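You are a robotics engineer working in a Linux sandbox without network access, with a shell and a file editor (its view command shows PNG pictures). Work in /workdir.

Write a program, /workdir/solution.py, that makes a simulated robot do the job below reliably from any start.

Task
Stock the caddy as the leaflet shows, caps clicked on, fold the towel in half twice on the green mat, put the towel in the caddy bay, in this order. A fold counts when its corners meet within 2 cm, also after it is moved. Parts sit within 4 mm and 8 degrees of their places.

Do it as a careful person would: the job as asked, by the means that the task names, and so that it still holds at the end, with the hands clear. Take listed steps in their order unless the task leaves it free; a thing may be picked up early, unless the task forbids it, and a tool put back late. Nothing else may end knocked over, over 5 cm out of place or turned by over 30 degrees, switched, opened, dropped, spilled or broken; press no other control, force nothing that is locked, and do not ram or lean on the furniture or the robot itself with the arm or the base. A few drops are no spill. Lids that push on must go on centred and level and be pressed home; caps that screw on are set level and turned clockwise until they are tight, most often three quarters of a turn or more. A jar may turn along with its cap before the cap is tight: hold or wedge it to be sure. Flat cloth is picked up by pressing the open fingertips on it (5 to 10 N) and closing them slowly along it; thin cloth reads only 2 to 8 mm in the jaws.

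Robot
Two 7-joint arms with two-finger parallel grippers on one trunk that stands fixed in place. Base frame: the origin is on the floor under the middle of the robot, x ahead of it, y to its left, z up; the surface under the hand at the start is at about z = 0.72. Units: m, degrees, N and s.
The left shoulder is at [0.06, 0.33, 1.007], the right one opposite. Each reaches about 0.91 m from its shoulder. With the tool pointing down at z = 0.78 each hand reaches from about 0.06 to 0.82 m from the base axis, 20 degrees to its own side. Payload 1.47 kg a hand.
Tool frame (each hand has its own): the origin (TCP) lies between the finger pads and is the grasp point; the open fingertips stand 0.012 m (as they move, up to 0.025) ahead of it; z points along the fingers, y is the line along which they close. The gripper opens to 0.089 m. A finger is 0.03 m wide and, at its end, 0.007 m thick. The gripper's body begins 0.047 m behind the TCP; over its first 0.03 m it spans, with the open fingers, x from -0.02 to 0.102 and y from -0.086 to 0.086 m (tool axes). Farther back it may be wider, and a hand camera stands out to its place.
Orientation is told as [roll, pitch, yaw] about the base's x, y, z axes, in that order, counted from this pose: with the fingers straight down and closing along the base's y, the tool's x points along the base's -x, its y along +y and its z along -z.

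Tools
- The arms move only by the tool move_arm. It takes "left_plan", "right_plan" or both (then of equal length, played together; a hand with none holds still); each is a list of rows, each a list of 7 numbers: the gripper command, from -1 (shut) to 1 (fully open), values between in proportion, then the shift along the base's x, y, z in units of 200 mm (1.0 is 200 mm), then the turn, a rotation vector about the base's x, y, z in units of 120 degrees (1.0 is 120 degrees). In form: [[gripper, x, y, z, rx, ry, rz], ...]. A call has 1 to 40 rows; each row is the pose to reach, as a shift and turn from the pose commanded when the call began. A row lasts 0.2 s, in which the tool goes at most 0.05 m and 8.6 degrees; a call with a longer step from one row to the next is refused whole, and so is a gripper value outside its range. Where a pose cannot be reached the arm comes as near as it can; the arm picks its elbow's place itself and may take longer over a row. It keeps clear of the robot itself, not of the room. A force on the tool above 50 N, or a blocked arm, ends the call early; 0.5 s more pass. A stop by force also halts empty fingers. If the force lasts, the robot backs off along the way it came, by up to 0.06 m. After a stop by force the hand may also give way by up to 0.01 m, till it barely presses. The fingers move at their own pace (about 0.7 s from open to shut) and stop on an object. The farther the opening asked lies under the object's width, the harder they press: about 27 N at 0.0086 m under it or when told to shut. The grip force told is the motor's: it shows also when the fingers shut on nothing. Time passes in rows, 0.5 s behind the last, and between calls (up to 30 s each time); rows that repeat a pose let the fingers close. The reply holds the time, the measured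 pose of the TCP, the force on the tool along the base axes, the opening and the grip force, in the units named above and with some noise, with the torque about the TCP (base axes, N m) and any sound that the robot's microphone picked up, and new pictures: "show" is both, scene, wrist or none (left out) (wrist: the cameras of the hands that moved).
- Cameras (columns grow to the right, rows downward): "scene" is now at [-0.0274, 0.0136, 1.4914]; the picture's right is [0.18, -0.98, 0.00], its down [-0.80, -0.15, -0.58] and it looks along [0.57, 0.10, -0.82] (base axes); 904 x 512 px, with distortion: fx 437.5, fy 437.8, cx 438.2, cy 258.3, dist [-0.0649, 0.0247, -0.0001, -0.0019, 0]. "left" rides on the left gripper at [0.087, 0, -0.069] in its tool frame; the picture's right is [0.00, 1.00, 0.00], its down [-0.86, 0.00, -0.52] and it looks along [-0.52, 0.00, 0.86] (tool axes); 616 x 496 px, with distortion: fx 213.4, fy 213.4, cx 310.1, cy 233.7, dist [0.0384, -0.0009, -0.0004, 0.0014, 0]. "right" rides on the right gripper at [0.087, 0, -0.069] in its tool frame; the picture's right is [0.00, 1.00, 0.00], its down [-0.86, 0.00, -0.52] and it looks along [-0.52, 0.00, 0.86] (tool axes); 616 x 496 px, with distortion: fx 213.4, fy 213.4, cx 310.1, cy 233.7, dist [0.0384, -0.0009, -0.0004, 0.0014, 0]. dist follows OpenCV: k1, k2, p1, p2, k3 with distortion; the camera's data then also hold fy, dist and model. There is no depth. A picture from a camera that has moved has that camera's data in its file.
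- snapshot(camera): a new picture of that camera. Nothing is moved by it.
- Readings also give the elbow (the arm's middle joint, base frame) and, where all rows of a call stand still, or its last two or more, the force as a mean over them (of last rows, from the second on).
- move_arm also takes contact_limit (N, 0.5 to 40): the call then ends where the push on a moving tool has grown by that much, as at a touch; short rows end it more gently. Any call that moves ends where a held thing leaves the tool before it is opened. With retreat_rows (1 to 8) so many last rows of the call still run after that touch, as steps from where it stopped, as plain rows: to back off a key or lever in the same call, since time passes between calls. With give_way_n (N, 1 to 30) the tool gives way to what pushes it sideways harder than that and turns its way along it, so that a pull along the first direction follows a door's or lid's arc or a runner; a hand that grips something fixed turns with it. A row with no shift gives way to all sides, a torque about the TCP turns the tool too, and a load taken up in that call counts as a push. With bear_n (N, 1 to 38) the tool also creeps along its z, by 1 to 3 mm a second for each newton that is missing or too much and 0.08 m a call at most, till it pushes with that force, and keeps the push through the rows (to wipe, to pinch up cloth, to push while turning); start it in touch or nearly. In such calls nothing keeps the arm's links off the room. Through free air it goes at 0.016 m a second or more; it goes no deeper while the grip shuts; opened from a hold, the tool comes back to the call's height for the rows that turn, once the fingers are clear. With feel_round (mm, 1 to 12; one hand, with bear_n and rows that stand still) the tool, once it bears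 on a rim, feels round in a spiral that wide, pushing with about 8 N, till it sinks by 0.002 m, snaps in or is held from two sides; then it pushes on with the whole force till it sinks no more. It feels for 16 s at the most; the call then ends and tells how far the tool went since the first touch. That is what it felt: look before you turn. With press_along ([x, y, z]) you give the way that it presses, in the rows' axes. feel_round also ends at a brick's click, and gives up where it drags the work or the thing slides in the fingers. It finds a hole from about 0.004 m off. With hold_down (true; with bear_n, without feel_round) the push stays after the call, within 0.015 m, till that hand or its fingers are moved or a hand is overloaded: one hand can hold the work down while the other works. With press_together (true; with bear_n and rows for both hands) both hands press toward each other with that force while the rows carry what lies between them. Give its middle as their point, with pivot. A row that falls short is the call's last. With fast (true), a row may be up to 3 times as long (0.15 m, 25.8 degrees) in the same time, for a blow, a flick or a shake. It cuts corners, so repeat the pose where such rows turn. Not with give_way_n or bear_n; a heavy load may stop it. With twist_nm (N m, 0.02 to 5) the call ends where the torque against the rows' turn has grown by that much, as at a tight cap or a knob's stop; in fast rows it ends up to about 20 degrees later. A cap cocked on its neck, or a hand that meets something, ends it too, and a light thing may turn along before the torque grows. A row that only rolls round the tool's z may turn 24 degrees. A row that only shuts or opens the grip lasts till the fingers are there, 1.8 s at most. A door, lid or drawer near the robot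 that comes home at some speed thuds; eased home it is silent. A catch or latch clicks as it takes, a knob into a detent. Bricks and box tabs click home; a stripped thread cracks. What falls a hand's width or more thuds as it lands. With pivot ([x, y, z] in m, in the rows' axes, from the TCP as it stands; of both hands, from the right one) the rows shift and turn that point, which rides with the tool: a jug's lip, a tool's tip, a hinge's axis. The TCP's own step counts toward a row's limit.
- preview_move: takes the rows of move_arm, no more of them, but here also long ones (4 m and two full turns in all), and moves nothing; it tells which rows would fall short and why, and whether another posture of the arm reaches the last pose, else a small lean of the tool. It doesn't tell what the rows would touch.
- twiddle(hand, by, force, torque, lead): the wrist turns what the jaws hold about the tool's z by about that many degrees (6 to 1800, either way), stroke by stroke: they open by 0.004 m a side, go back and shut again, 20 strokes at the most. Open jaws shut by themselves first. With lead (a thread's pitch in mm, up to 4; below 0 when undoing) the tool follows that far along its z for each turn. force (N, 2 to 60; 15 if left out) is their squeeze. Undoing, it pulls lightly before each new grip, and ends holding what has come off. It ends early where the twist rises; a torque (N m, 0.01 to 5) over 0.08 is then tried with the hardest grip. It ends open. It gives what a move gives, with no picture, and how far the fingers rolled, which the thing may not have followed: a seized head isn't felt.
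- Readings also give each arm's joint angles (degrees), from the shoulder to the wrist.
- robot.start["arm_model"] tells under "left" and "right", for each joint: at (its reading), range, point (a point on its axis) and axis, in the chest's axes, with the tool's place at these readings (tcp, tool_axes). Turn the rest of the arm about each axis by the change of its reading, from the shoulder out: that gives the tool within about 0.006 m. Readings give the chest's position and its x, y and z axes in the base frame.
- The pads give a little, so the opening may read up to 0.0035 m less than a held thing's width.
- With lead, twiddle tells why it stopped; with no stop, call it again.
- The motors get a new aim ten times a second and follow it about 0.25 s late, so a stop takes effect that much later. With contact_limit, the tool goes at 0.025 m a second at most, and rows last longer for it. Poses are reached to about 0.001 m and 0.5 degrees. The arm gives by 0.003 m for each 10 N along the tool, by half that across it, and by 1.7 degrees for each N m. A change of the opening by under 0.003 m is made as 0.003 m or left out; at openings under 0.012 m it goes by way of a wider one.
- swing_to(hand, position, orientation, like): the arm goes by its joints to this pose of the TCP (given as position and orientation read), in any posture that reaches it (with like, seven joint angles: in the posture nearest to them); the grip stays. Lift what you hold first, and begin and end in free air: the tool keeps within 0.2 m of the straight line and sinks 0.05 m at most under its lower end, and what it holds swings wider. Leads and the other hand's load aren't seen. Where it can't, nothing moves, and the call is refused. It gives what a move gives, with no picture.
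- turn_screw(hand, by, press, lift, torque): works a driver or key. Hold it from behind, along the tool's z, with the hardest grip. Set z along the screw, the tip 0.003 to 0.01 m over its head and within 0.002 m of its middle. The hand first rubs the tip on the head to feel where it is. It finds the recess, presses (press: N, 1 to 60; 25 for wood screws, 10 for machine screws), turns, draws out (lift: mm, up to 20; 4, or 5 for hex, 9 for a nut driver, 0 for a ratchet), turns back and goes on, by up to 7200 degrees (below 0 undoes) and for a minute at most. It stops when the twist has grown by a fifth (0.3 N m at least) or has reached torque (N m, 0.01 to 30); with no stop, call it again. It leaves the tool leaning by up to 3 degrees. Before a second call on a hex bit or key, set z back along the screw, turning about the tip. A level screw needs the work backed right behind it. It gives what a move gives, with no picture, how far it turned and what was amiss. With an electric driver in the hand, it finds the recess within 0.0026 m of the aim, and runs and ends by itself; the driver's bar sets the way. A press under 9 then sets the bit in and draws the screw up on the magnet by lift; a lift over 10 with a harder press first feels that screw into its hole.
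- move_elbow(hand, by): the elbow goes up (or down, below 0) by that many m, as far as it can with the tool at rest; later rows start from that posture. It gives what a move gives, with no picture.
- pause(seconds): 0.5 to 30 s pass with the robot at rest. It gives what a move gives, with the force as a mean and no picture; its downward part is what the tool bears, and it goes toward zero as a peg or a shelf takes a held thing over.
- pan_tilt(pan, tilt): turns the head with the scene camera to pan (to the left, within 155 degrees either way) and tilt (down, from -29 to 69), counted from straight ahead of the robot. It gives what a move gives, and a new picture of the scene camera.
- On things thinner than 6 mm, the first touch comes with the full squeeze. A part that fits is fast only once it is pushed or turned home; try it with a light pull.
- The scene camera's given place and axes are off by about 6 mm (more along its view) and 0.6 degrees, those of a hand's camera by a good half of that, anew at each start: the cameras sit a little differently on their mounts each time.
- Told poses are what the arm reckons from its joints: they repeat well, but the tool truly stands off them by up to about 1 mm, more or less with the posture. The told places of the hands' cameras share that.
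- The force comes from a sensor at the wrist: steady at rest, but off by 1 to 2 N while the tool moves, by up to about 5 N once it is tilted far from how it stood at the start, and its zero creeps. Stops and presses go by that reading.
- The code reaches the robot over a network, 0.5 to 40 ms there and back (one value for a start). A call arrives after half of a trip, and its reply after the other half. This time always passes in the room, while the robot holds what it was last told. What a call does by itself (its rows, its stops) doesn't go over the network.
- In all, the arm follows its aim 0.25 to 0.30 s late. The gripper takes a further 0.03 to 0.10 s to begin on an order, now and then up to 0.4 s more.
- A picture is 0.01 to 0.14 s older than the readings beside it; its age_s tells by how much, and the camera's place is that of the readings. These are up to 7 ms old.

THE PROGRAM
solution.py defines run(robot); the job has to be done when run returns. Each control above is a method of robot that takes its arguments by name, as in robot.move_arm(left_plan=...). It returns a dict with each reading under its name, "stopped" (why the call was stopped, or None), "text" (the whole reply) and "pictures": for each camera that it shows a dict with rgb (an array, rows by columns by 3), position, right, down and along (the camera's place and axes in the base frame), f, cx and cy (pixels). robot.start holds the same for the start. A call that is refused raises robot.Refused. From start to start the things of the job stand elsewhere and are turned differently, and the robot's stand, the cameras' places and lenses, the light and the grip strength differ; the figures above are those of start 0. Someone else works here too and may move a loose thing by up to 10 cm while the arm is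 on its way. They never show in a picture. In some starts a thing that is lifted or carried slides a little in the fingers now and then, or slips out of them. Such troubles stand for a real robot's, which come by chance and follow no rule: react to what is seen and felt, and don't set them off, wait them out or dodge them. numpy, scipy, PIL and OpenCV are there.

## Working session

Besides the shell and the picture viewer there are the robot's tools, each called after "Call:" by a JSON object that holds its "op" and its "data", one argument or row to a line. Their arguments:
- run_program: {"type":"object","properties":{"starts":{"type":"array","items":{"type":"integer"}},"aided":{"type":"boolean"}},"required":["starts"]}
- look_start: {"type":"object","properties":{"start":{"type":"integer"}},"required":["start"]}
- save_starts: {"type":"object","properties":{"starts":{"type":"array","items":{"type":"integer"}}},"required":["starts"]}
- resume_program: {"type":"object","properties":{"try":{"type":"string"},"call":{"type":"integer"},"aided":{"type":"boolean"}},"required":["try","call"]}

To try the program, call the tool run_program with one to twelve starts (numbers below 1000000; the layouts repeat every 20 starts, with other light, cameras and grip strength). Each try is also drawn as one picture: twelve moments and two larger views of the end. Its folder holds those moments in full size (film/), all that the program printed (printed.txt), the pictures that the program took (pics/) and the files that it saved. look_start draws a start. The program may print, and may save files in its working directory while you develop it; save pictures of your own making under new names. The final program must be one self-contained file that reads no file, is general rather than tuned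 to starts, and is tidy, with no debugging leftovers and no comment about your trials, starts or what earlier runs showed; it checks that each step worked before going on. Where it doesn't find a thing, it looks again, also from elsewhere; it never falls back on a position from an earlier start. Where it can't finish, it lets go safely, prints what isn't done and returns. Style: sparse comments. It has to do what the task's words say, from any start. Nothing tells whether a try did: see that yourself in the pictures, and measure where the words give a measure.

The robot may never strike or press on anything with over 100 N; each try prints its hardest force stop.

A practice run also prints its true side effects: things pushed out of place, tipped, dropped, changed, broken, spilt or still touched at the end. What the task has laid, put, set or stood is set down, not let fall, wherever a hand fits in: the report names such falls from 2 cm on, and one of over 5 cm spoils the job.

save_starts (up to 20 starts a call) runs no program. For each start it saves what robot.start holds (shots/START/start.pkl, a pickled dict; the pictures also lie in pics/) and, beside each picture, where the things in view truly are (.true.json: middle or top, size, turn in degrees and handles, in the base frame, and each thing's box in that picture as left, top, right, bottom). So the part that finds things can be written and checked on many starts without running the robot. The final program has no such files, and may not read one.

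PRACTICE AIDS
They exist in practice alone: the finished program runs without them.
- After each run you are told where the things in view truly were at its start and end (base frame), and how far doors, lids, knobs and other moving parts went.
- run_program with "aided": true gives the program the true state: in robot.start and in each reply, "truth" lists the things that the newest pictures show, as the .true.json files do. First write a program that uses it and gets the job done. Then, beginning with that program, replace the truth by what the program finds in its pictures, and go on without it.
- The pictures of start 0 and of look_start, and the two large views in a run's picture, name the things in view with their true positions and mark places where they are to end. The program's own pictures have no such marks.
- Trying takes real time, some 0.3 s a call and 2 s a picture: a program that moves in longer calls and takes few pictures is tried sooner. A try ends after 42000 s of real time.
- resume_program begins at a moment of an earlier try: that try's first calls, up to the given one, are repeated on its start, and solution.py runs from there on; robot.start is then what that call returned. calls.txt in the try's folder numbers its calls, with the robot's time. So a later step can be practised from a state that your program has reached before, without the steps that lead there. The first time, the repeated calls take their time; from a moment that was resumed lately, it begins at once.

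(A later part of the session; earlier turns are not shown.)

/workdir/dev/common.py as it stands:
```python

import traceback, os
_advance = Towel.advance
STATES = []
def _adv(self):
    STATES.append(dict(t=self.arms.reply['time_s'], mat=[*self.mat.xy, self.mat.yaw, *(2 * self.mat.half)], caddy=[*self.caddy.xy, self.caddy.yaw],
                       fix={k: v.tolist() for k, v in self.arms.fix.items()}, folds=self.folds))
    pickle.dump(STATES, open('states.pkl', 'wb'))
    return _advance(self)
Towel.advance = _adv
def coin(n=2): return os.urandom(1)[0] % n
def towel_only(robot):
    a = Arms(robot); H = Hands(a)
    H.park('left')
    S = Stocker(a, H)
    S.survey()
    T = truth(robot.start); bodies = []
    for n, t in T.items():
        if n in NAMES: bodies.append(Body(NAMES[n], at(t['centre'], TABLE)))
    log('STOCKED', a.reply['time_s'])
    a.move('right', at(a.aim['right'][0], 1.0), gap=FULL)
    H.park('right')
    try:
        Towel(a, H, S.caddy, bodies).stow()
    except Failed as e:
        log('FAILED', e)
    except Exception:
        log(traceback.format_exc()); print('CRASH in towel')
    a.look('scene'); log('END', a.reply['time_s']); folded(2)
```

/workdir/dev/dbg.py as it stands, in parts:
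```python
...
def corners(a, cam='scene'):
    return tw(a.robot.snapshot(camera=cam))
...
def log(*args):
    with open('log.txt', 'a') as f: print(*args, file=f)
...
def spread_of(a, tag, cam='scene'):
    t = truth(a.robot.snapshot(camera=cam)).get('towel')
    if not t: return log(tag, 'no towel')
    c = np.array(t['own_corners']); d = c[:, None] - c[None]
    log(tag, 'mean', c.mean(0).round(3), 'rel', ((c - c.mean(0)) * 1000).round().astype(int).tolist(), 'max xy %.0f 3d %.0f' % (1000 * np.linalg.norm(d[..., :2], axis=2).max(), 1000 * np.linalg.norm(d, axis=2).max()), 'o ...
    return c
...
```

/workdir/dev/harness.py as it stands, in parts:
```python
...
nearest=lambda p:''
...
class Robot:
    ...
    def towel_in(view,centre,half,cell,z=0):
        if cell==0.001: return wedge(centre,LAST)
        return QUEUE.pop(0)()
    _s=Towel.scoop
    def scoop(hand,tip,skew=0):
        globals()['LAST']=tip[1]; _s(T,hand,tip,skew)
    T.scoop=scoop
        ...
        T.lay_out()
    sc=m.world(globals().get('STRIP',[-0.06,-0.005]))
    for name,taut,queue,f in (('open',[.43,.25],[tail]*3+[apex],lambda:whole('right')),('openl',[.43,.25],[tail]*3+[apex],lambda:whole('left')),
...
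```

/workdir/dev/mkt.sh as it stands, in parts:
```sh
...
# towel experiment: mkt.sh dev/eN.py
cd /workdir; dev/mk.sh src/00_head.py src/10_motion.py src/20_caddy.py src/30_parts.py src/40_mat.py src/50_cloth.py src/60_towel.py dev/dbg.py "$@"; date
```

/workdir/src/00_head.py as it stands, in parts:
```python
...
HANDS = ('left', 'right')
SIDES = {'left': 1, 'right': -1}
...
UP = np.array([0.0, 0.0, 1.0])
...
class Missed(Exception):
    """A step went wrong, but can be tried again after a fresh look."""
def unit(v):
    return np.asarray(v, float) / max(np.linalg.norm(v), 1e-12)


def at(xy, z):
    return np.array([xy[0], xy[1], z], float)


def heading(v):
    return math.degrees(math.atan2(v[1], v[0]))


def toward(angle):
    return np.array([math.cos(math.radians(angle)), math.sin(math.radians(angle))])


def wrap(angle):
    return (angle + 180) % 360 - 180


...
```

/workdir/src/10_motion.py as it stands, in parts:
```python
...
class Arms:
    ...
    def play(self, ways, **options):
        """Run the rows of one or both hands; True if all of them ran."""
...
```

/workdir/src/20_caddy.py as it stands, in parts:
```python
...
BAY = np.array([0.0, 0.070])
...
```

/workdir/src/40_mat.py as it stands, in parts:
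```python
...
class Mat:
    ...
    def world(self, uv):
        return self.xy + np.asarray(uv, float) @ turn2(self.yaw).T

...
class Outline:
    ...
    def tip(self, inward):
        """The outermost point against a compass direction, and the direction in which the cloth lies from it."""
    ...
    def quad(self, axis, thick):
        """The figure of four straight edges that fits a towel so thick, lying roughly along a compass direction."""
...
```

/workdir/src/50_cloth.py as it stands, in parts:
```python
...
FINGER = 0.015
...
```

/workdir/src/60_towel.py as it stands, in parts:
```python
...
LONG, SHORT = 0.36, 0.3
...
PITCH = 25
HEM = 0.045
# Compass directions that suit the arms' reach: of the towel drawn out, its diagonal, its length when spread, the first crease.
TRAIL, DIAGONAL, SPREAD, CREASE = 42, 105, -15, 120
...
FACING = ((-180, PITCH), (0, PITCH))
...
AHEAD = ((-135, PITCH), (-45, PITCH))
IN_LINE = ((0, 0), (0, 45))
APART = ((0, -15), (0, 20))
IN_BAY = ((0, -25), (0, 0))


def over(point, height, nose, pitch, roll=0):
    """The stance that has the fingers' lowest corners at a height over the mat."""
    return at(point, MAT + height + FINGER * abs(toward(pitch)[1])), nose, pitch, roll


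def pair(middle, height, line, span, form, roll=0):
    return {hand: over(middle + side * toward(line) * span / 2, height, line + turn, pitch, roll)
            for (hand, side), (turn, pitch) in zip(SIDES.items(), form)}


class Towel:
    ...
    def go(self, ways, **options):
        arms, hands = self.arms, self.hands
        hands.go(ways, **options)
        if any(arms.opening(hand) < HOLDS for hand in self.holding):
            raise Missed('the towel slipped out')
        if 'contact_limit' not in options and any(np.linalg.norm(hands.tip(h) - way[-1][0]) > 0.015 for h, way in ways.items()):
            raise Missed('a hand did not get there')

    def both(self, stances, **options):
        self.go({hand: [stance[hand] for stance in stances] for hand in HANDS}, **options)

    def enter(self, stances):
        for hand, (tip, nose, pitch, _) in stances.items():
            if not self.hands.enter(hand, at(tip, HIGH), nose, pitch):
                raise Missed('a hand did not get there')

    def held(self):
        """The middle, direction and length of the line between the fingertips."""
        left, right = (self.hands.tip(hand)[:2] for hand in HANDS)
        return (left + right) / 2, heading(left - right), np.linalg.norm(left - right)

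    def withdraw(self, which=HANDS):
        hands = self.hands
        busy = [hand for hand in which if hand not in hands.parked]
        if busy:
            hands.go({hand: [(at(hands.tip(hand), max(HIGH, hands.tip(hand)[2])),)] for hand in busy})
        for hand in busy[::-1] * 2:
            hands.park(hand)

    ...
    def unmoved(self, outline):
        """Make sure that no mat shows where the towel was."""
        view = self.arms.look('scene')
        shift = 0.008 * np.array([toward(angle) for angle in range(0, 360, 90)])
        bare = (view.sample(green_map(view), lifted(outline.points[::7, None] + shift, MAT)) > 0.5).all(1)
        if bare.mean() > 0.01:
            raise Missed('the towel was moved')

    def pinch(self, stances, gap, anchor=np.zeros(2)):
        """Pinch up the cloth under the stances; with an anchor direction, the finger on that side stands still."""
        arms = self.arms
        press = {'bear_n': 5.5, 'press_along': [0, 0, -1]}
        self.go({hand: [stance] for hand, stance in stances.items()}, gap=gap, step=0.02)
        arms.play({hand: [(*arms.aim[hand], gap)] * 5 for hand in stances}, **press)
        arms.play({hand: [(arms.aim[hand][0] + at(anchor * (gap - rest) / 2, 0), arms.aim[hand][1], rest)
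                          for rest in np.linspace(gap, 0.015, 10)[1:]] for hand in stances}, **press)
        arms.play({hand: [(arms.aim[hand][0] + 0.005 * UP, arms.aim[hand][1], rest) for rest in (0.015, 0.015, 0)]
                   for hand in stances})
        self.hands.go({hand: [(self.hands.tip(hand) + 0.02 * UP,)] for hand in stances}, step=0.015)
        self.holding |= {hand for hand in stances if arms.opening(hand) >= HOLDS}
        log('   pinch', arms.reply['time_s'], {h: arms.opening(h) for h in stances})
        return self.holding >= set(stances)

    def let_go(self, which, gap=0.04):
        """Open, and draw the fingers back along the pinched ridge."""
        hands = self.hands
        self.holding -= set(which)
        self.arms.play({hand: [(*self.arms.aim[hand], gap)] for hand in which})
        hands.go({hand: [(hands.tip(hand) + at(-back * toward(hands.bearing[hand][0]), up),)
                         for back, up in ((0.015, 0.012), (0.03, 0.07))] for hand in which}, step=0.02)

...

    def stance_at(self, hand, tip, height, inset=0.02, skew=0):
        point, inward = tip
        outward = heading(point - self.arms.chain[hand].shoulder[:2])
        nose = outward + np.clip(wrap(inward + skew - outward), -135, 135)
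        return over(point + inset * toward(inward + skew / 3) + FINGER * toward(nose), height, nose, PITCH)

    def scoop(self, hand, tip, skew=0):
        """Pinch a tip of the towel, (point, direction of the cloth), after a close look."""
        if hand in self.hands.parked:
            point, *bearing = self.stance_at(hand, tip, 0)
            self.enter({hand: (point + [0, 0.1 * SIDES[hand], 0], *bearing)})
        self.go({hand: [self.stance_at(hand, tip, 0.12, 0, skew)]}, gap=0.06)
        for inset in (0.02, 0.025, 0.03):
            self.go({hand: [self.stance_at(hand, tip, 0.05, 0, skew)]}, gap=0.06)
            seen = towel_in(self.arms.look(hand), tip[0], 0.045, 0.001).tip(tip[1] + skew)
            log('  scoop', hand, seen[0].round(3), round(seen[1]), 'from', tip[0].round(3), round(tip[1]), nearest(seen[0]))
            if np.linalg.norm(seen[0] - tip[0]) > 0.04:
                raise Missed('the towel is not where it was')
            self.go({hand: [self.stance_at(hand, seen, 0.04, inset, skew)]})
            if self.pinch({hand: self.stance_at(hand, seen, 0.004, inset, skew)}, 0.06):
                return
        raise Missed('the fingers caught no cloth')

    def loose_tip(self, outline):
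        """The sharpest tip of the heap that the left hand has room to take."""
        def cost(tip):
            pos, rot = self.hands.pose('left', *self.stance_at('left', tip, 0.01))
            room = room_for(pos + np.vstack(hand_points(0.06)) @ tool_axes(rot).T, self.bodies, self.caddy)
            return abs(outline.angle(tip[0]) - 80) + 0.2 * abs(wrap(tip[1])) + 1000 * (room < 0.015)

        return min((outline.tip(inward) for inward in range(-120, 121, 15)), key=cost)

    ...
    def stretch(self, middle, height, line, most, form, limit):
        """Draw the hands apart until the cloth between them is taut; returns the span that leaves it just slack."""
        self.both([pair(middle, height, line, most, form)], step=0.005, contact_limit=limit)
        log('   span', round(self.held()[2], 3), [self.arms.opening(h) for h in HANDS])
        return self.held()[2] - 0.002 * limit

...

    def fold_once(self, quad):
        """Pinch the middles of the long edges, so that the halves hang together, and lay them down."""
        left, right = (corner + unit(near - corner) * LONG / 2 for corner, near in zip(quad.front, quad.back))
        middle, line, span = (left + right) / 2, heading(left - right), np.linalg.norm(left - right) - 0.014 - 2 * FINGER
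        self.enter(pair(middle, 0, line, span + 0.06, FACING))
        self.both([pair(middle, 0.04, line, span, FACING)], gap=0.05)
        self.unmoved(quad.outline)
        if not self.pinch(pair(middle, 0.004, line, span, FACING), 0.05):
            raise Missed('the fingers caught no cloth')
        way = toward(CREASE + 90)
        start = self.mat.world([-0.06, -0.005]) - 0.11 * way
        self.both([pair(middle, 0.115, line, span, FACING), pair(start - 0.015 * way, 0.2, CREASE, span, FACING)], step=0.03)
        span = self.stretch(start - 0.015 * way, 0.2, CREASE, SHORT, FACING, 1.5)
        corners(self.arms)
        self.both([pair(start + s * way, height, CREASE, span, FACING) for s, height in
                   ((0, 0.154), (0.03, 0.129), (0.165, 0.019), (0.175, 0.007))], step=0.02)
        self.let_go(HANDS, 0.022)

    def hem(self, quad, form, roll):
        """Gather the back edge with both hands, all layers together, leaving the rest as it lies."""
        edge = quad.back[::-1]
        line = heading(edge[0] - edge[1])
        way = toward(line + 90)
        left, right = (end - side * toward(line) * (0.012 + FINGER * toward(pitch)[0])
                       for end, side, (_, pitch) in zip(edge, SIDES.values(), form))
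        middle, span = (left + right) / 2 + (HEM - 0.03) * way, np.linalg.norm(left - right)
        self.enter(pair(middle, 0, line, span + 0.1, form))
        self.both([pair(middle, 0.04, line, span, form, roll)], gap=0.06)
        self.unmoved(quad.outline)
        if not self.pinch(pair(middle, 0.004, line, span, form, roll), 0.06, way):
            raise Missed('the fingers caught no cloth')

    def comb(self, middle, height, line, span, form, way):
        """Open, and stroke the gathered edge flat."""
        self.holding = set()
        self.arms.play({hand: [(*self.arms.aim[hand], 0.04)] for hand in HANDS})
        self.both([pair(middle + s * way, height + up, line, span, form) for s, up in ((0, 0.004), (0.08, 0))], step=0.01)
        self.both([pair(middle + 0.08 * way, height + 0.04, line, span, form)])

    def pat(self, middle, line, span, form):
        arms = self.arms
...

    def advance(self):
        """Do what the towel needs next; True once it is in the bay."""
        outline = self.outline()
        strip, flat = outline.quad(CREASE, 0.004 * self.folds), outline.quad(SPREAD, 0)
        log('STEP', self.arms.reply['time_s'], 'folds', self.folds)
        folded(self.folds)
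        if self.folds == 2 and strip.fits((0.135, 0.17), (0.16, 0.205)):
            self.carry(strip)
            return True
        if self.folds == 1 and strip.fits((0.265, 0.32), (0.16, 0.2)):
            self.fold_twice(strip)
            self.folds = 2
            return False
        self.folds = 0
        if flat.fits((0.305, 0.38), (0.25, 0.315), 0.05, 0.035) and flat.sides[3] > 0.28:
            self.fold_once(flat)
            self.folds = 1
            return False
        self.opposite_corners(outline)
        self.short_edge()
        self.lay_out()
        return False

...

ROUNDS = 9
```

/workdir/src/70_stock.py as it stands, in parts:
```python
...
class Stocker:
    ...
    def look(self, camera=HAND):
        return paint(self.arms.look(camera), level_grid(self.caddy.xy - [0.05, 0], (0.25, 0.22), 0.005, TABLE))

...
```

```bash
cd /workdir && cp src/60_towel.py old/60_towel_v4.py
python3 - <<'EOF'
p='src/60_towel.py'
s=open(p).read()
s=s.replace("> 0.41:","> 0.38:")
s=s.replace("HEM = 0.045\n","")
s=s.replace("""IN_LINE = ((0, 0), (0, 45))
APART = ((0, -15), (0, 20))
IN_BAY = ((0, -25), (0, 0))
""","""# The same for holding the corners of a folded towel that lies to the left or right of that line, and in the bay.
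TO_LEFT = ((-45, 0), (45, PITCH))
TO_RIGHT = ((45, 0), (-45, PITCH))
IN_BAY = ((45, 0), (-45, 0))
""")
a=s.index("    def stance_at(self"); b=s.index("    def loose_tip(self")
s=s[:a]+'''    def stance_at(self, hand, tip, height, inset=0.02, skew=0):
        """The stance at a tip of the towel; a skew of 180 has the hand upright, with its camera outside the cloth."""
        point, inward = tip
        outward = heading(point - self.arms.chain[hand].shoulder[:2])
        if skew == 180:
            return over(point + (inset - 0.007) * toward(inward), height, outward + wrap(inward + skew - outward), 0)
        nose = outward + np.clip(wrap(inward + skew - outward), -135, 135)
        return over(point + inset * toward(inward + skew / 3) + FINGER * toward(nose), height, nose, PITCH)

    def scoop(self, hand, tip, skew=0, square=False):
        """Pinch a tip of the towel, (point, direction of the cloth), after a close look; square keeps that direction."""
        if hand in self.hands.parked:
            point, *bearing = self.stance_at(hand, tip, 0, 0, skew)
            self.enter({hand: (point + [0, 0.1 * SIDES[hand], 0], *bearing)})
        gap = 0.07 if skew == 180 else 0.06
        self.go({hand: [self.stance_at(hand, tip, 0.12, 0, skew)]}, gap=gap)
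        for inset in (0.02, 0.025, 0.03):
            self.go({hand: [self.stance_at(hand, tip, 0.05, 0, skew)]}, gap=gap)
            seen = towel_in(self.arms.look(hand), tip[0], 0.045, 0.001).tip(tip[1] + skew * (not square))
            seen = (seen[0], tip[1]) if square else seen
            log('  scoop', hand, seen[0].round(3), round(seen[1]), 'from', tip[0].round(3), round(tip[1]), nearest(seen[0]))
            if np.linalg.norm(seen[0] - tip[0]) > 0.04:
                raise Missed('the towel is not where it was')
            self.go({hand: [self.stance_at(hand, seen, 0.04, inset, skew)]})
            if self.pinch({hand: self.stance_at(hand, seen, 0.004, inset, skew)}, gap):
                return
        raise Missed('the fingers caught no cloth')

'''+s[b:]
s=s.replace('''    def pinch(self, stances, gap, anchor=np.zeros(2)):
        """Pinch up the cloth under the stances; with an anchor direction, the finger on that side stands still."""''','''    def pinch(self, stances, gap):
        """Pinch up the cloth under the stances; True if every hand got some."""''')
s=s.replace('''        arms.play({hand: [(arms.aim[hand][0] + at(anchor * (gap - rest) / 2, 0), arms.aim[hand][1], rest)
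                          for rest in np.linspace(gap, 0.015, 10)[1:]] for hand in stances}, **press)''','''        arms.play({hand: [(*arms.aim[hand], rest) for rest in np.linspace(gap, 0.015, 10)[1:]] for hand in stances}, **press)''')
s=s.replace('''        hands.go({hand: [(hands.tip(hand) + at(-back * toward(hands.bearing[hand][0]), up),)
                         for back, up''','''        hands.go({hand: [(hands.tip(hand) + at(-back * toward(hands.bearing[hand][0]) * (hands.bearing[hand][1] > 0 or not self.folds), up),)
                         for back, up''')
a=s.index("    def fold_once(self"); b=s.index("    def advance(self")
s=s[:a]+'''    def fold_once(self, quad):
        """Pinch the middles of the long edges, so that the halves hang together, and lay them down."""
        left, right = (corner + unit(near - corner) * (LONG / 2 + 0.002) for corner, near in zip(quad.front, quad.back))
        middle, line, span = (left + right) / 2, heading(left - right), np.linalg.norm(left - right) - 0.014 - 2 * FINGER
        gap = GAP()
        self.enter(pair(middle, 0, line, span + 0.06, FACING))
        self.both([pair(middle, 0.04, line, span, FACING)], gap=gap)
        self.unmoved(quad.outline)
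        if not self.pinch(pair(middle, 0.004, line, span, FACING), gap):
            raise Missed('the fingers caught no cloth')
        way = toward(CREASE - 90)
        start = self.mat.world([-0.045, -0.005]) - 0.105 * way
        self.both([pair(middle, 0.115, line, span, FACING), pair(start - 0.015 * way, 0.2, CREASE, span, FACING)], step=0.03)
        span = self.stretch(start - 0.015 * way, 0.2, CREASE, SHORT, FACING, 1.5)
        corners(self.arms)
        self.both([pair(start + s * way, height, CREASE, span, FACING) for s, height in
                   ((0, 0.154), (0.03, 0.129), (0.165, 0.019), (0.175, 0.007))], step=0.02)
        self.let_go(HANDS, 0.022)
        self.crease = start + 0.175 * way

    def pat(self, hand, stance):
        arms, (point, *bearing) = self.arms, stance
        self.go({hand: [(point + rise * UP, *bearing) for rise in (0.05, 0.015)]}, gap=0, step=0.02)
        arms.play({hand: [(*arms.aim[hand], 0)] * 10}, bear_n=12, press_along=[0, 0, -1])
        self.hands.go({hand: [(point + 0.06 * UP,)]}, step=0.02)

    def fold_twice(self, quad):
        """Lay the corners at one end of the strip onto those at the other, turning the hands with the cloth."""
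        axis = quad.axis
        self.scoop('right', (quad.back[0], axis - 45), square=True)
        self.scoop('left', (quad.back[1], axis + 45), 180, square=True)
        spread_of(self.arms, 'scooped')
        goal = towel_in(self.arms.look('scene'), quad.front[0], 0.05, 0.001).tip(axis - 135)[0]
        log('  goal', goal.round(3), quad.front[0].round(3), nearest(goal))
        (middle, line, span), hands = self.held(), self.hands
        log('  held', round(line), round(span, 3))
        first = {hand: (hands.tip(hand), *hands.bearing[hand][:2]) for hand in HANDS}
        right = goal + 0.028 * toward(axis - 135)
        last = {'left': right + (span - 0.008) * toward(axis - 90 - 8), 'right': right}
        radius = np.linalg.norm(right - first['right'][0][:2]) / 2
        self.both([{hand: over(tip[:2] + (last[hand] - tip[:2]) * (1 - toward(angle)[0]) / 2, 0.012 + 0.9 * radius * toward(angle)[1],
                               nose + SIDES[hand] * np.clip(0.75 * (angle - 30), 0, 90), pitch) for hand, (tip, nose, pitch) in first.items()}
                   for angle in range(20, 181, 20)], step=0.02)
        spread_of(self.arms, 'placed', 'right')
        self.let_go(HANDS, 0.03)
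        spread_of(self.arms, 'free', 'right')
        self.withdraw(['left'])
        self.pat('right', over(goal + 0.018 * toward(axis - 135), 0, hands.bearing['right'][0], 0))
        spread_of(self.arms, 'patted', 'right')

    def carry(self, quad):
        """Take the folded towel by its loose corners and the corner beside them, and lay it in the bay."""
        axis = quad.axis
        self.scoop('right', (quad.front[0], axis - 135), square=True)
        self.scoop('left', (quad.front[1], axis + 135), 180, square=True)
        spread_of(self.arms, 'scooped', 'right')
        middle, line, span = self.held()
        log('  held', round(line), round(span, 3))
        across = (self.caddy.yaw + 90) % 180
        way = toward(across - 90)
        end = self.caddy.world(BAY) - 0.05 * way + 0.005 * toward(across)
        self.both([pair(middle + s * toward(axis + 180), height, axis - 90, span, TO_RIGHT) for s, height in ((0.03, 0.1), (0.05, 0.2))]
                  + [pair(end + 0.12 * way + s * toward(across), height, across, span, IN_BAY) for s, height in ((0.1, 0.2), (0, 0.18))], step=0.03)
        spread_of(self.arms, 'hang')
        self.both([pair(end + s * way, height, across, span, IN_BAY) for s, height in
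                   ((0.135, 0.14), (0.11, 0.112), (0.06, 0.07), (0.02, 0.03), (0, 0.012))], step=0.015)
        spread_of(self.arms, 'laid', 'right')
        self.let_go(HANDS, 0.03)
        spread_of(self.arms, 'free', 'right')
        self.both([pair(end + 0.02 * way, 0.26, across, span + 0.04, IN_BAY)])

'''+s[b:]
s=s.replace("ROUNDS = 9","ROUNDS = 9\nGAP = lambda: 0.05")
open(p,'w').write(s)
p='dev/harness.py'
s=open(p).read()
s=s.replace("""    def scoop(hand,tip,skew=0):
        globals()['LAST']=tip[1]; _s(T,hand,tip,skew)""","""    def scoop(hand,tip,skew=0,square=False):
        globals()['LAST']=tip[1]; _s(T,hand,tip,skew,square); globals()['LAST']=CREASE-135""")
s=s.replace("[-0.06,-0.005]","[-0.055,-0.01]")
open(p,'w').write(s)
EOF
cd dev && python3 harness.py "STEPS='once,twice,carry'" 2>&1 | tail -40
```

```text
 0 once    t 32 hand  120 arm  359 part  157 caddy   45 j7 142 j4  47 ik   0 j6  58 tiltl  25 tiltr  42
 0 twice   t 47 hand   38 arm  165 part  180 caddy   25 j7 106 j4  50 ik   0 j6  40 tiltl   0 tiltr  34 caddy@r[-5,-15,1]
 0 carry   t 45 hand   22 arm  147 part    1 caddy    0 j7 158 j4  50 ik   0 j6  40 tiltl   4 tiltr  35 part@r[1,-41,8] caddy@l[3,-24,1]
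 2 once    t 32 hand  120 arm  359 part  219 caddy   75 j7 138 j4  55 ik   0 j6  50 tiltl  25 tiltr  33
 2 twice   t 47 hand   27 arm  152 part  211 caddy   48 j7 101 j4  57 ik   0 j6  40 tiltl   0 tiltr  25
 2 carry   t 46 hand   22 arm  132 part    1 caddy    0 j7 169 j4  56 ik   8 j6  44 tiltl  14 tiltr  26 part@r[1,-44,8] caddy@r[2,-43,2] ik@l[5, -27, 21]
 6 once    t 32 hand  120 arm  359 part  218 caddy   64 j7 124 j4  53 ik   0 j6  55 tiltl  25 tiltr  37
 6 twice   t 48 hand   23 arm  150 part  196 caddy   38 j7  96 j4  56 ik   0 j6  40 tiltl  15 tiltr  25
 6 carry   t 45 hand   23 arm  144 part    1 caddy    0 j7 169 j4  49 ik  18 j6  46 tiltl  39 tiltr  25 part@r[1,-43,8] caddy@r[2,-42,2] ik@l[3, -23, 28]
 9 once    t 32 hand  120 arm  359 part   58 caddy   77 j7 138 j4  55 ik   0 j6  50 tiltl  25 tiltr  33
 9 twice   t 47 hand   30 arm  155 part   30 caddy   50 j7 102 j4  57 ik   0 j6  40 tiltl   0 tiltr  26
 9 carry   t 46 hand   23 arm  137 part   45 caddy    0 j7 168 j4  56 ik  19 j6  40 tiltl  29 tiltr  26 caddy@r[1,-58,2] ik@l[4, -40, 28]
10 once    t 32 hand  120 arm  359 part  181 caddy   41 j7 132 j4  31 ik   0 j6  53 tiltl  25 tiltr  51
10 twice   t 47 hand   38 arm  161 part  199 caddy   37 j7  99 j4  50 ik   0 j6  40 tiltl  11 tiltr  34
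10 carry   t 46 hand   26 arm  149 part    1 caddy    0 j7 161 j4  50 ik   0 j6  40 tiltl  31 tiltr  35 part@r[2,-42,8] caddy@l[4,-26,1]
14 once    t 32 hand  120 arm  359 part  271 caddy  112 j7 128 j4  55 ik   0 j6  49 tiltl  25 tiltr  33
14 twice   t 48 hand   23 arm  153 part  252 caddy   84 j7 100 j4  56 ik   0 j6  41 tiltl   7 tiltr  25
14 carry   t 46 hand   24 arm  145 part    1 caddy    0 j7 168 j4  56 ik  20 j6  40 tiltl  40 tiltr  25 part@r[1,-49,8] caddy@r[2,-48,2] ik@l[4, -29, 28]
17 once    t 32 hand  120 arm  359 part  228 caddy   64 j7 128 j4  55 ik   0 j6  42 tiltl  25 tiltr  25
17 twice   t 48 hand   23 arm  167 part  198 caddy   38 j7 109 j4  57 ik   0 j6  45 tiltl   0 tiltr  25
17 carry   t 46 hand   23 arm  145 part    1 caddy    0 j7 167 j4  57 ik  20 j6  40 tiltl  30 tiltr  25 part@r[1,-43,8] caddy@r[2,-42,2] ik@l[5, -23, 28]
```

```bash
cd /workdir; wc -l src/*.py dev/common.py dev/dbg.py dev/e35.py dev/harness.py; cat src/00_head.py src/10_motion.py
```

```text
    67 src/00_head.py
   185 src/10_motion.py
   140 src/20_caddy.py
   297 src/30_parts.py
    95 src/35_grips.py
   164 src/40_mat.py
    71 src/50_cloth.py
   348 src/60_towel.py
   393 src/70_stock.py
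    29 dev/common.py
   111 dev/dbg.py
    51 dev/e35.py
   106 dev/harness.py
  2057 total
"""Stock the cleaning caddy, fold the towel twice on the mat and lay it in the caddy's bay."""
import functools
import itertools
import math

import cv2
import numpy as np
from scipy import ndimage, optimize, stats
from scipy.spatial.transform import Rotation as Rot

TABLE = 0.72
MAT = TABLE + 0.002
HANDS = ('left', 'right')
SIDES = {'left': 1, 'right': -1}
FULL = 0.089
TOOL_AT_REST = np.diag([-1.0, 1.0, -1.0])
UP = np.array([0.0, 0.0, 1.0])


class Failed(Exception):
    """The job can't be finished."""


class Missed(Exception):
    """A step went wrong, but can be tried again after a fresh look."""


def unit(v):
    return np.asarray(v, float) / max(np.linalg.norm(v), 1e-12)


def at(xy, z):
    return np.array([xy[0], xy[1], z], float)


def heading(v):
    return math.degrees(math.atan2(v[1], v[0]))


def toward(angle):
    return np.array([math.cos(math.radians(angle)), math.sin(math.radians(angle))])


def wrap(angle):
    return (angle + 180) % 360 - 180


def turn2(angle):
    c, s = toward(angle)
    return np.array([[c, -s], [s, c]])


def attitude(yaw, pitch=0.0):
    return Rot.from_euler('xyz', [0, pitch, yaw], degrees=True)


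def lean(tilt, direction):
    """Rotation that swings the fingers by tilt degrees toward a compass direction."""
    return Rot.from_rotvec(at(toward(direction - 90), 0) * math.radians(tilt))


def split(rot):
    """A hand's rotation as a lean (rotation vector) and a yaw."""
    axis = rot.apply(UP)
    tilt = unit(np.cross(UP, axis)) * math.acos(np.clip(axis[2], -1, 1))
    return tilt, math.degrees((Rot.from_rotvec(-tilt) * rot).as_rotvec()[2])


# ---------------------------------------------------------------- cameras and arms

class View:
    """A picture with its camera; fix is the mounting error (shift, rotation vector), gap the hand's opening."""

    def __init__(self, picture, fix=np.zeros(6), gap=None):
        self.picture, self.fix, self.gap = picture, fix, gap
        self.rgb = picture['rgb']
        axes = np.array([picture['right'], picture['down'], picture['along']], float)
        self.pos = np.array(picture['position'], float) + fix[:3] @ axes
        self.axes = Rot.from_rotvec(fix[3:]).as_matrix() @ axes
        self.f = np.array([picture['f'], picture.get('fy', picture['f'])], float)
        self.centre = np.array([picture['cx'], picture['cy']], float)
        self.dist = np.array(picture.get('dist', np.zeros(5)), float)

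    def with_fix(self, fix):
        return View(self.picture, fix, self.gap)

    def project(self, points):
        q = (np.asarray(points, float) - self.pos) @ self.axes.T
        depth = np.maximum(q[..., 2], 1e-6)
        x, y = np.clip(q[..., 0] / depth, -2.2, 2.2), np.clip(q[..., 1] / depth, -2.2, 2.2)
        k1, k2, p1, p2, k3 = self.dist
        r2 = x * x + y * y
        gain = 1 + r2 * (k1 + r2 * (k2 + r2 * k3))
        return np.stack([x * gain + 2 * p1 * x * y + p2 * (r2 + 2 * x * x),
                         y * gain + 2 * p2 * x * y + p1 * (r2 + 2 * y * y)], -1) * self.f + self.centre

    def rays(self, pixels):
        pixels = np.asarray(pixels, float)
        lens = np.array([[self.f[0], 0, self.centre[0]], [0, self.f[1], self.centre[1]], [0, 0, 1]])
        flat = cv2.undistortPointsIter(pixels.reshape(-1, 1, 2), lens, self.dist, None, None, (3, 20, 1e-9))
        rays = np.c_[flat.reshape(-1, 2), np.ones(len(flat))] @ self.axes
        return (rays / np.linalg.norm(rays, axis=1)[:, None]).reshape(pixels.shape[:-1] + (3,))

    def on_level(self, pixels, z):
        rays = self.rays(pixels)
        return self.pos + rays * ((z - self.pos[2]) / rays[..., 2])[..., None]

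    def sample(self, image, points, outside=0):
        uv = self.project(points).astype(np.float32)
        grid = uv.reshape(-1, uv.shape[-2], 2)
        values = cv2.remap(image, grid, None, cv2.INTER_LINEAR, borderValue=(outside,) * 4)
        return values.reshape(uv.shape[:-1] + image.shape[2:])


class Chain:
    """Kinematics of one arm."""

    def __init__(self, model, chest):
        self.at = np.radians(model['at'])
        self.low, self.high = np.radians(model['range']).T
        self.points = np.array(model['point']) + chest
        self.axes = np.array([unit(a) for a in model['axis']])
        self.skews = np.array([np.cross(np.eye(3), a) for a in self.axes])
        self.tcp = np.array(model['tcp']) + chest
        self.tool = Rot.from_matrix(np.array(model['tool_axes']).T).as_matrix()
        self.shoulder = self.points[0]
        self.side = np.sign(self.shoulder[1])

    def forward(self, joints):
        rot, shift, points, axes = np.eye(3), np.zeros(3), [], []
        for axis, skew, point, angle in zip(self.axes, self.skews, self.points, joints - self.at):
            points.append(rot @ point + shift)
            axes.append(rot @ axis)
            step = np.eye(3) + math.sin(angle) * skew + (1 - math.cos(angle)) * skew @ skew
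            shift = shift + rot @ (point - step @ point)
            rot = rot @ step
        return rot @ self.tcp + shift, rot @ self.tool, np.array(points), np.array(axes)

    def wrist(self, pos, rot):
        return pos + rot.apply([0, 0, 0.245])

    def twist(self, pos, rot):
        """Rough angle of the last joint with the elbow up."""
        return wrap(180 + self.side * (split(rot)[1] - heading(self.wrist(pos, rot) - self.shoulder)))

    def posture(self, pos, rot, elbow=0.0, bent=30.0):
        """Joint angles for a pose with joint 3 held at elbow degrees, or None."""
        first = -self.side * heading(self.wrist(pos, rot) - self.shoulder)
        joints = np.radians([first - 0.8 * elbow, 30, elbow, 85, 0, 60, self.twist(pos, rot)])
        aim, free = rot.as_matrix() @ TOOL_AT_REST, [0, 1, 3, 4, 5, 6]
        for _ in range(30):
            tcp, tool, points, axes = self.forward(joints)
            error = np.r_[pos - tcp, 0.3 * cv2.Rodrigues(aim @ tool.T)[0].ravel()]
            if np.linalg.norm(error) < 3e-4:
                joints = np.degrees(joints)
                joints[6] = wrap(joints[6])
                inside = np.all((joints > np.degrees(self.low) + 6) & (joints < np.degrees(self.high) - 6))
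                return joints if inside and joints[3] > bent else None
            jacobian = np.c_[np.cross(axes, tcp - points), 0.3 * axes].T[:, free]
            step = jacobian.T @ np.linalg.solve(jacobian @ jacobian.T + 1e-4 * np.eye(6), error)
            joints[free] += step * min(1, 0.5 / np.abs(step).max())
        return None


class Arms:
    """Absolute moves on top of the robot's relative rows."""

    def __init__(self, robot):
        self.robot = robot
        self.reply = robot.start
        chest = np.array(self.reply['chest position'])
        self.chain = {h: Chain(robot.start['arm_model'][h], chest) for h in HANDS}
        self.gap = {h: FULL for h in HANDS}
        self.aim = {h: self.pose(h) for h in HANDS}
        self.fix = {name: np.zeros(6) for name in (*HANDS, 'scene')}
        self.short = False
        self.snaps = 0

    def pose(self, hand):
        return (np.array(self.reply[hand + '_position'], float),
                Rot.from_euler('xyz', self.reply[hand + '_orientation'], degrees=True))

    def force(self, hand):
        return np.array(self.reply[hand + '_force'], float)

    def opening(self, hand):
        return self.reply[hand + '_opening']

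    def look(self, camera):
        picture = self.robot.snapshot(camera=camera)['pictures'][camera]
        return View(picture, self.fix[camera], self.opening(camera) if camera in HANDS else None)

    def line(self, hand, pos=None, rot=None, gap=None, step=0.045, count=None, start=None):
        """Rows (position, rotation, gap) along a straight line, turning the way the wrist can."""
        pos0, rot0 = start[:2] if start else self.aim[hand]
        pos = pos0 if pos is None else np.array(pos, float)
        rot = rot0 if rot is None else rot
        gap = (start[2] if start else self.gap[hand]) if gap is None else gap
        (tilt0, yaw0), (tilt, yaw) = split(rot0), split(rot)
        chain = self.chain[hand]
        wanted = chain.side * (chain.twist(pos, rot) - chain.twist(pos0, rot0))
        turn = wrap(yaw - yaw0)
        if abs(turn) > 5:
            turn = wanted + wrap(turn - wanted)
        angle = math.hypot(turn, math.degrees(np.linalg.norm(tilt - tilt0)))
        count = max(count or 1, math.ceil(np.linalg.norm(pos - pos0) / step), math.ceil(angle / 7.5))
        return [(pos0 + (pos - pos0) * t, Rot.from_rotvec(tilt0 + (tilt - tilt0) * t) * attitude(yaw0 + turn * t), gap)
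                for t in np.arange(1, count + 1) / count]

    def play(self, ways, **options):
        """Run the rows of one or both hands; True if all of them ran."""
        count = max(len(way) for way in ways.values())
        ways = {h: list(way) + [way[-1]] * (count - len(way)) for h, way in ways.items()}
        first = 0
        while first < count:
            plans = {h: [[min(1.0, 2 * gap / FULL - 1), *((pos - self.aim[h][0]) / 0.2),
                          *(np.degrees((rot * self.aim[h][1].inv()).as_rotvec()) / 120)]
                         for pos, rot, gap in way[first:first + 40]] for h, way in ways.items()}
            size = min(next((i for i, row in enumerate(plan) if np.linalg.norm(row[4:]) > 1.4), len(plan))
                       for plan in plans.values())
            self.reply = self.robot.move_arm(
                **{h + '_plan': np.array(plan[:size]).tolist() for h, plan in plans.items()}, **options)
            first += size
            self.short = 'out of reach' in self.reply['text']
            self.snaps += 'snap' in self.reply['text'] or 'click' in self.reply['text']
            astray = self.short or bool(self.reply['stopped'])
            for h, way in ways.items():
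                pos, rot, self.gap[h] = way[first - 1]
                drifted = np.linalg.norm(self.force(h)) < 2 and np.linalg.norm(self.pose(h)[0] - pos) > 0.002
                self.aim[h] = self.pose(h) if astray or drifted or 'bear_n' in options else (pos, rot)
            if astray:
                return False
        return True

    def move(self, hand, pos=None, rot=None, gap=None, step=0.045, count=None, **options):
        return self.play({hand: self.line(hand, pos, rot, gap, step, count)}, **options)

    def swing(self, hand, pos, rot):
        """Go by the joints to a pose in free air, in a known posture."""
        postures = (self.chain[hand].posture(pos, rot, elbow) for elbow in (0, -20, 20))
        joints = next((joints for joints in postures if joints is not None), None)
        if joints is None:
            return False
        try:
            self.reply = self.robot.swing_to(hand=hand, position=[float(v) for v in pos], like=joints.tolist(),
                                             orientation=rot.as_euler('xyz', degrees=True).tolist())
        except self.robot.Refused:
            return False
        arrived = np.linalg.norm(self.pose(hand)[0] - pos) < 0.004 and not self.reply['stopped']
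        self.aim[hand] = (np.array(pos, float), rot) if arrived else self.pose(hand)
        return arrived
```

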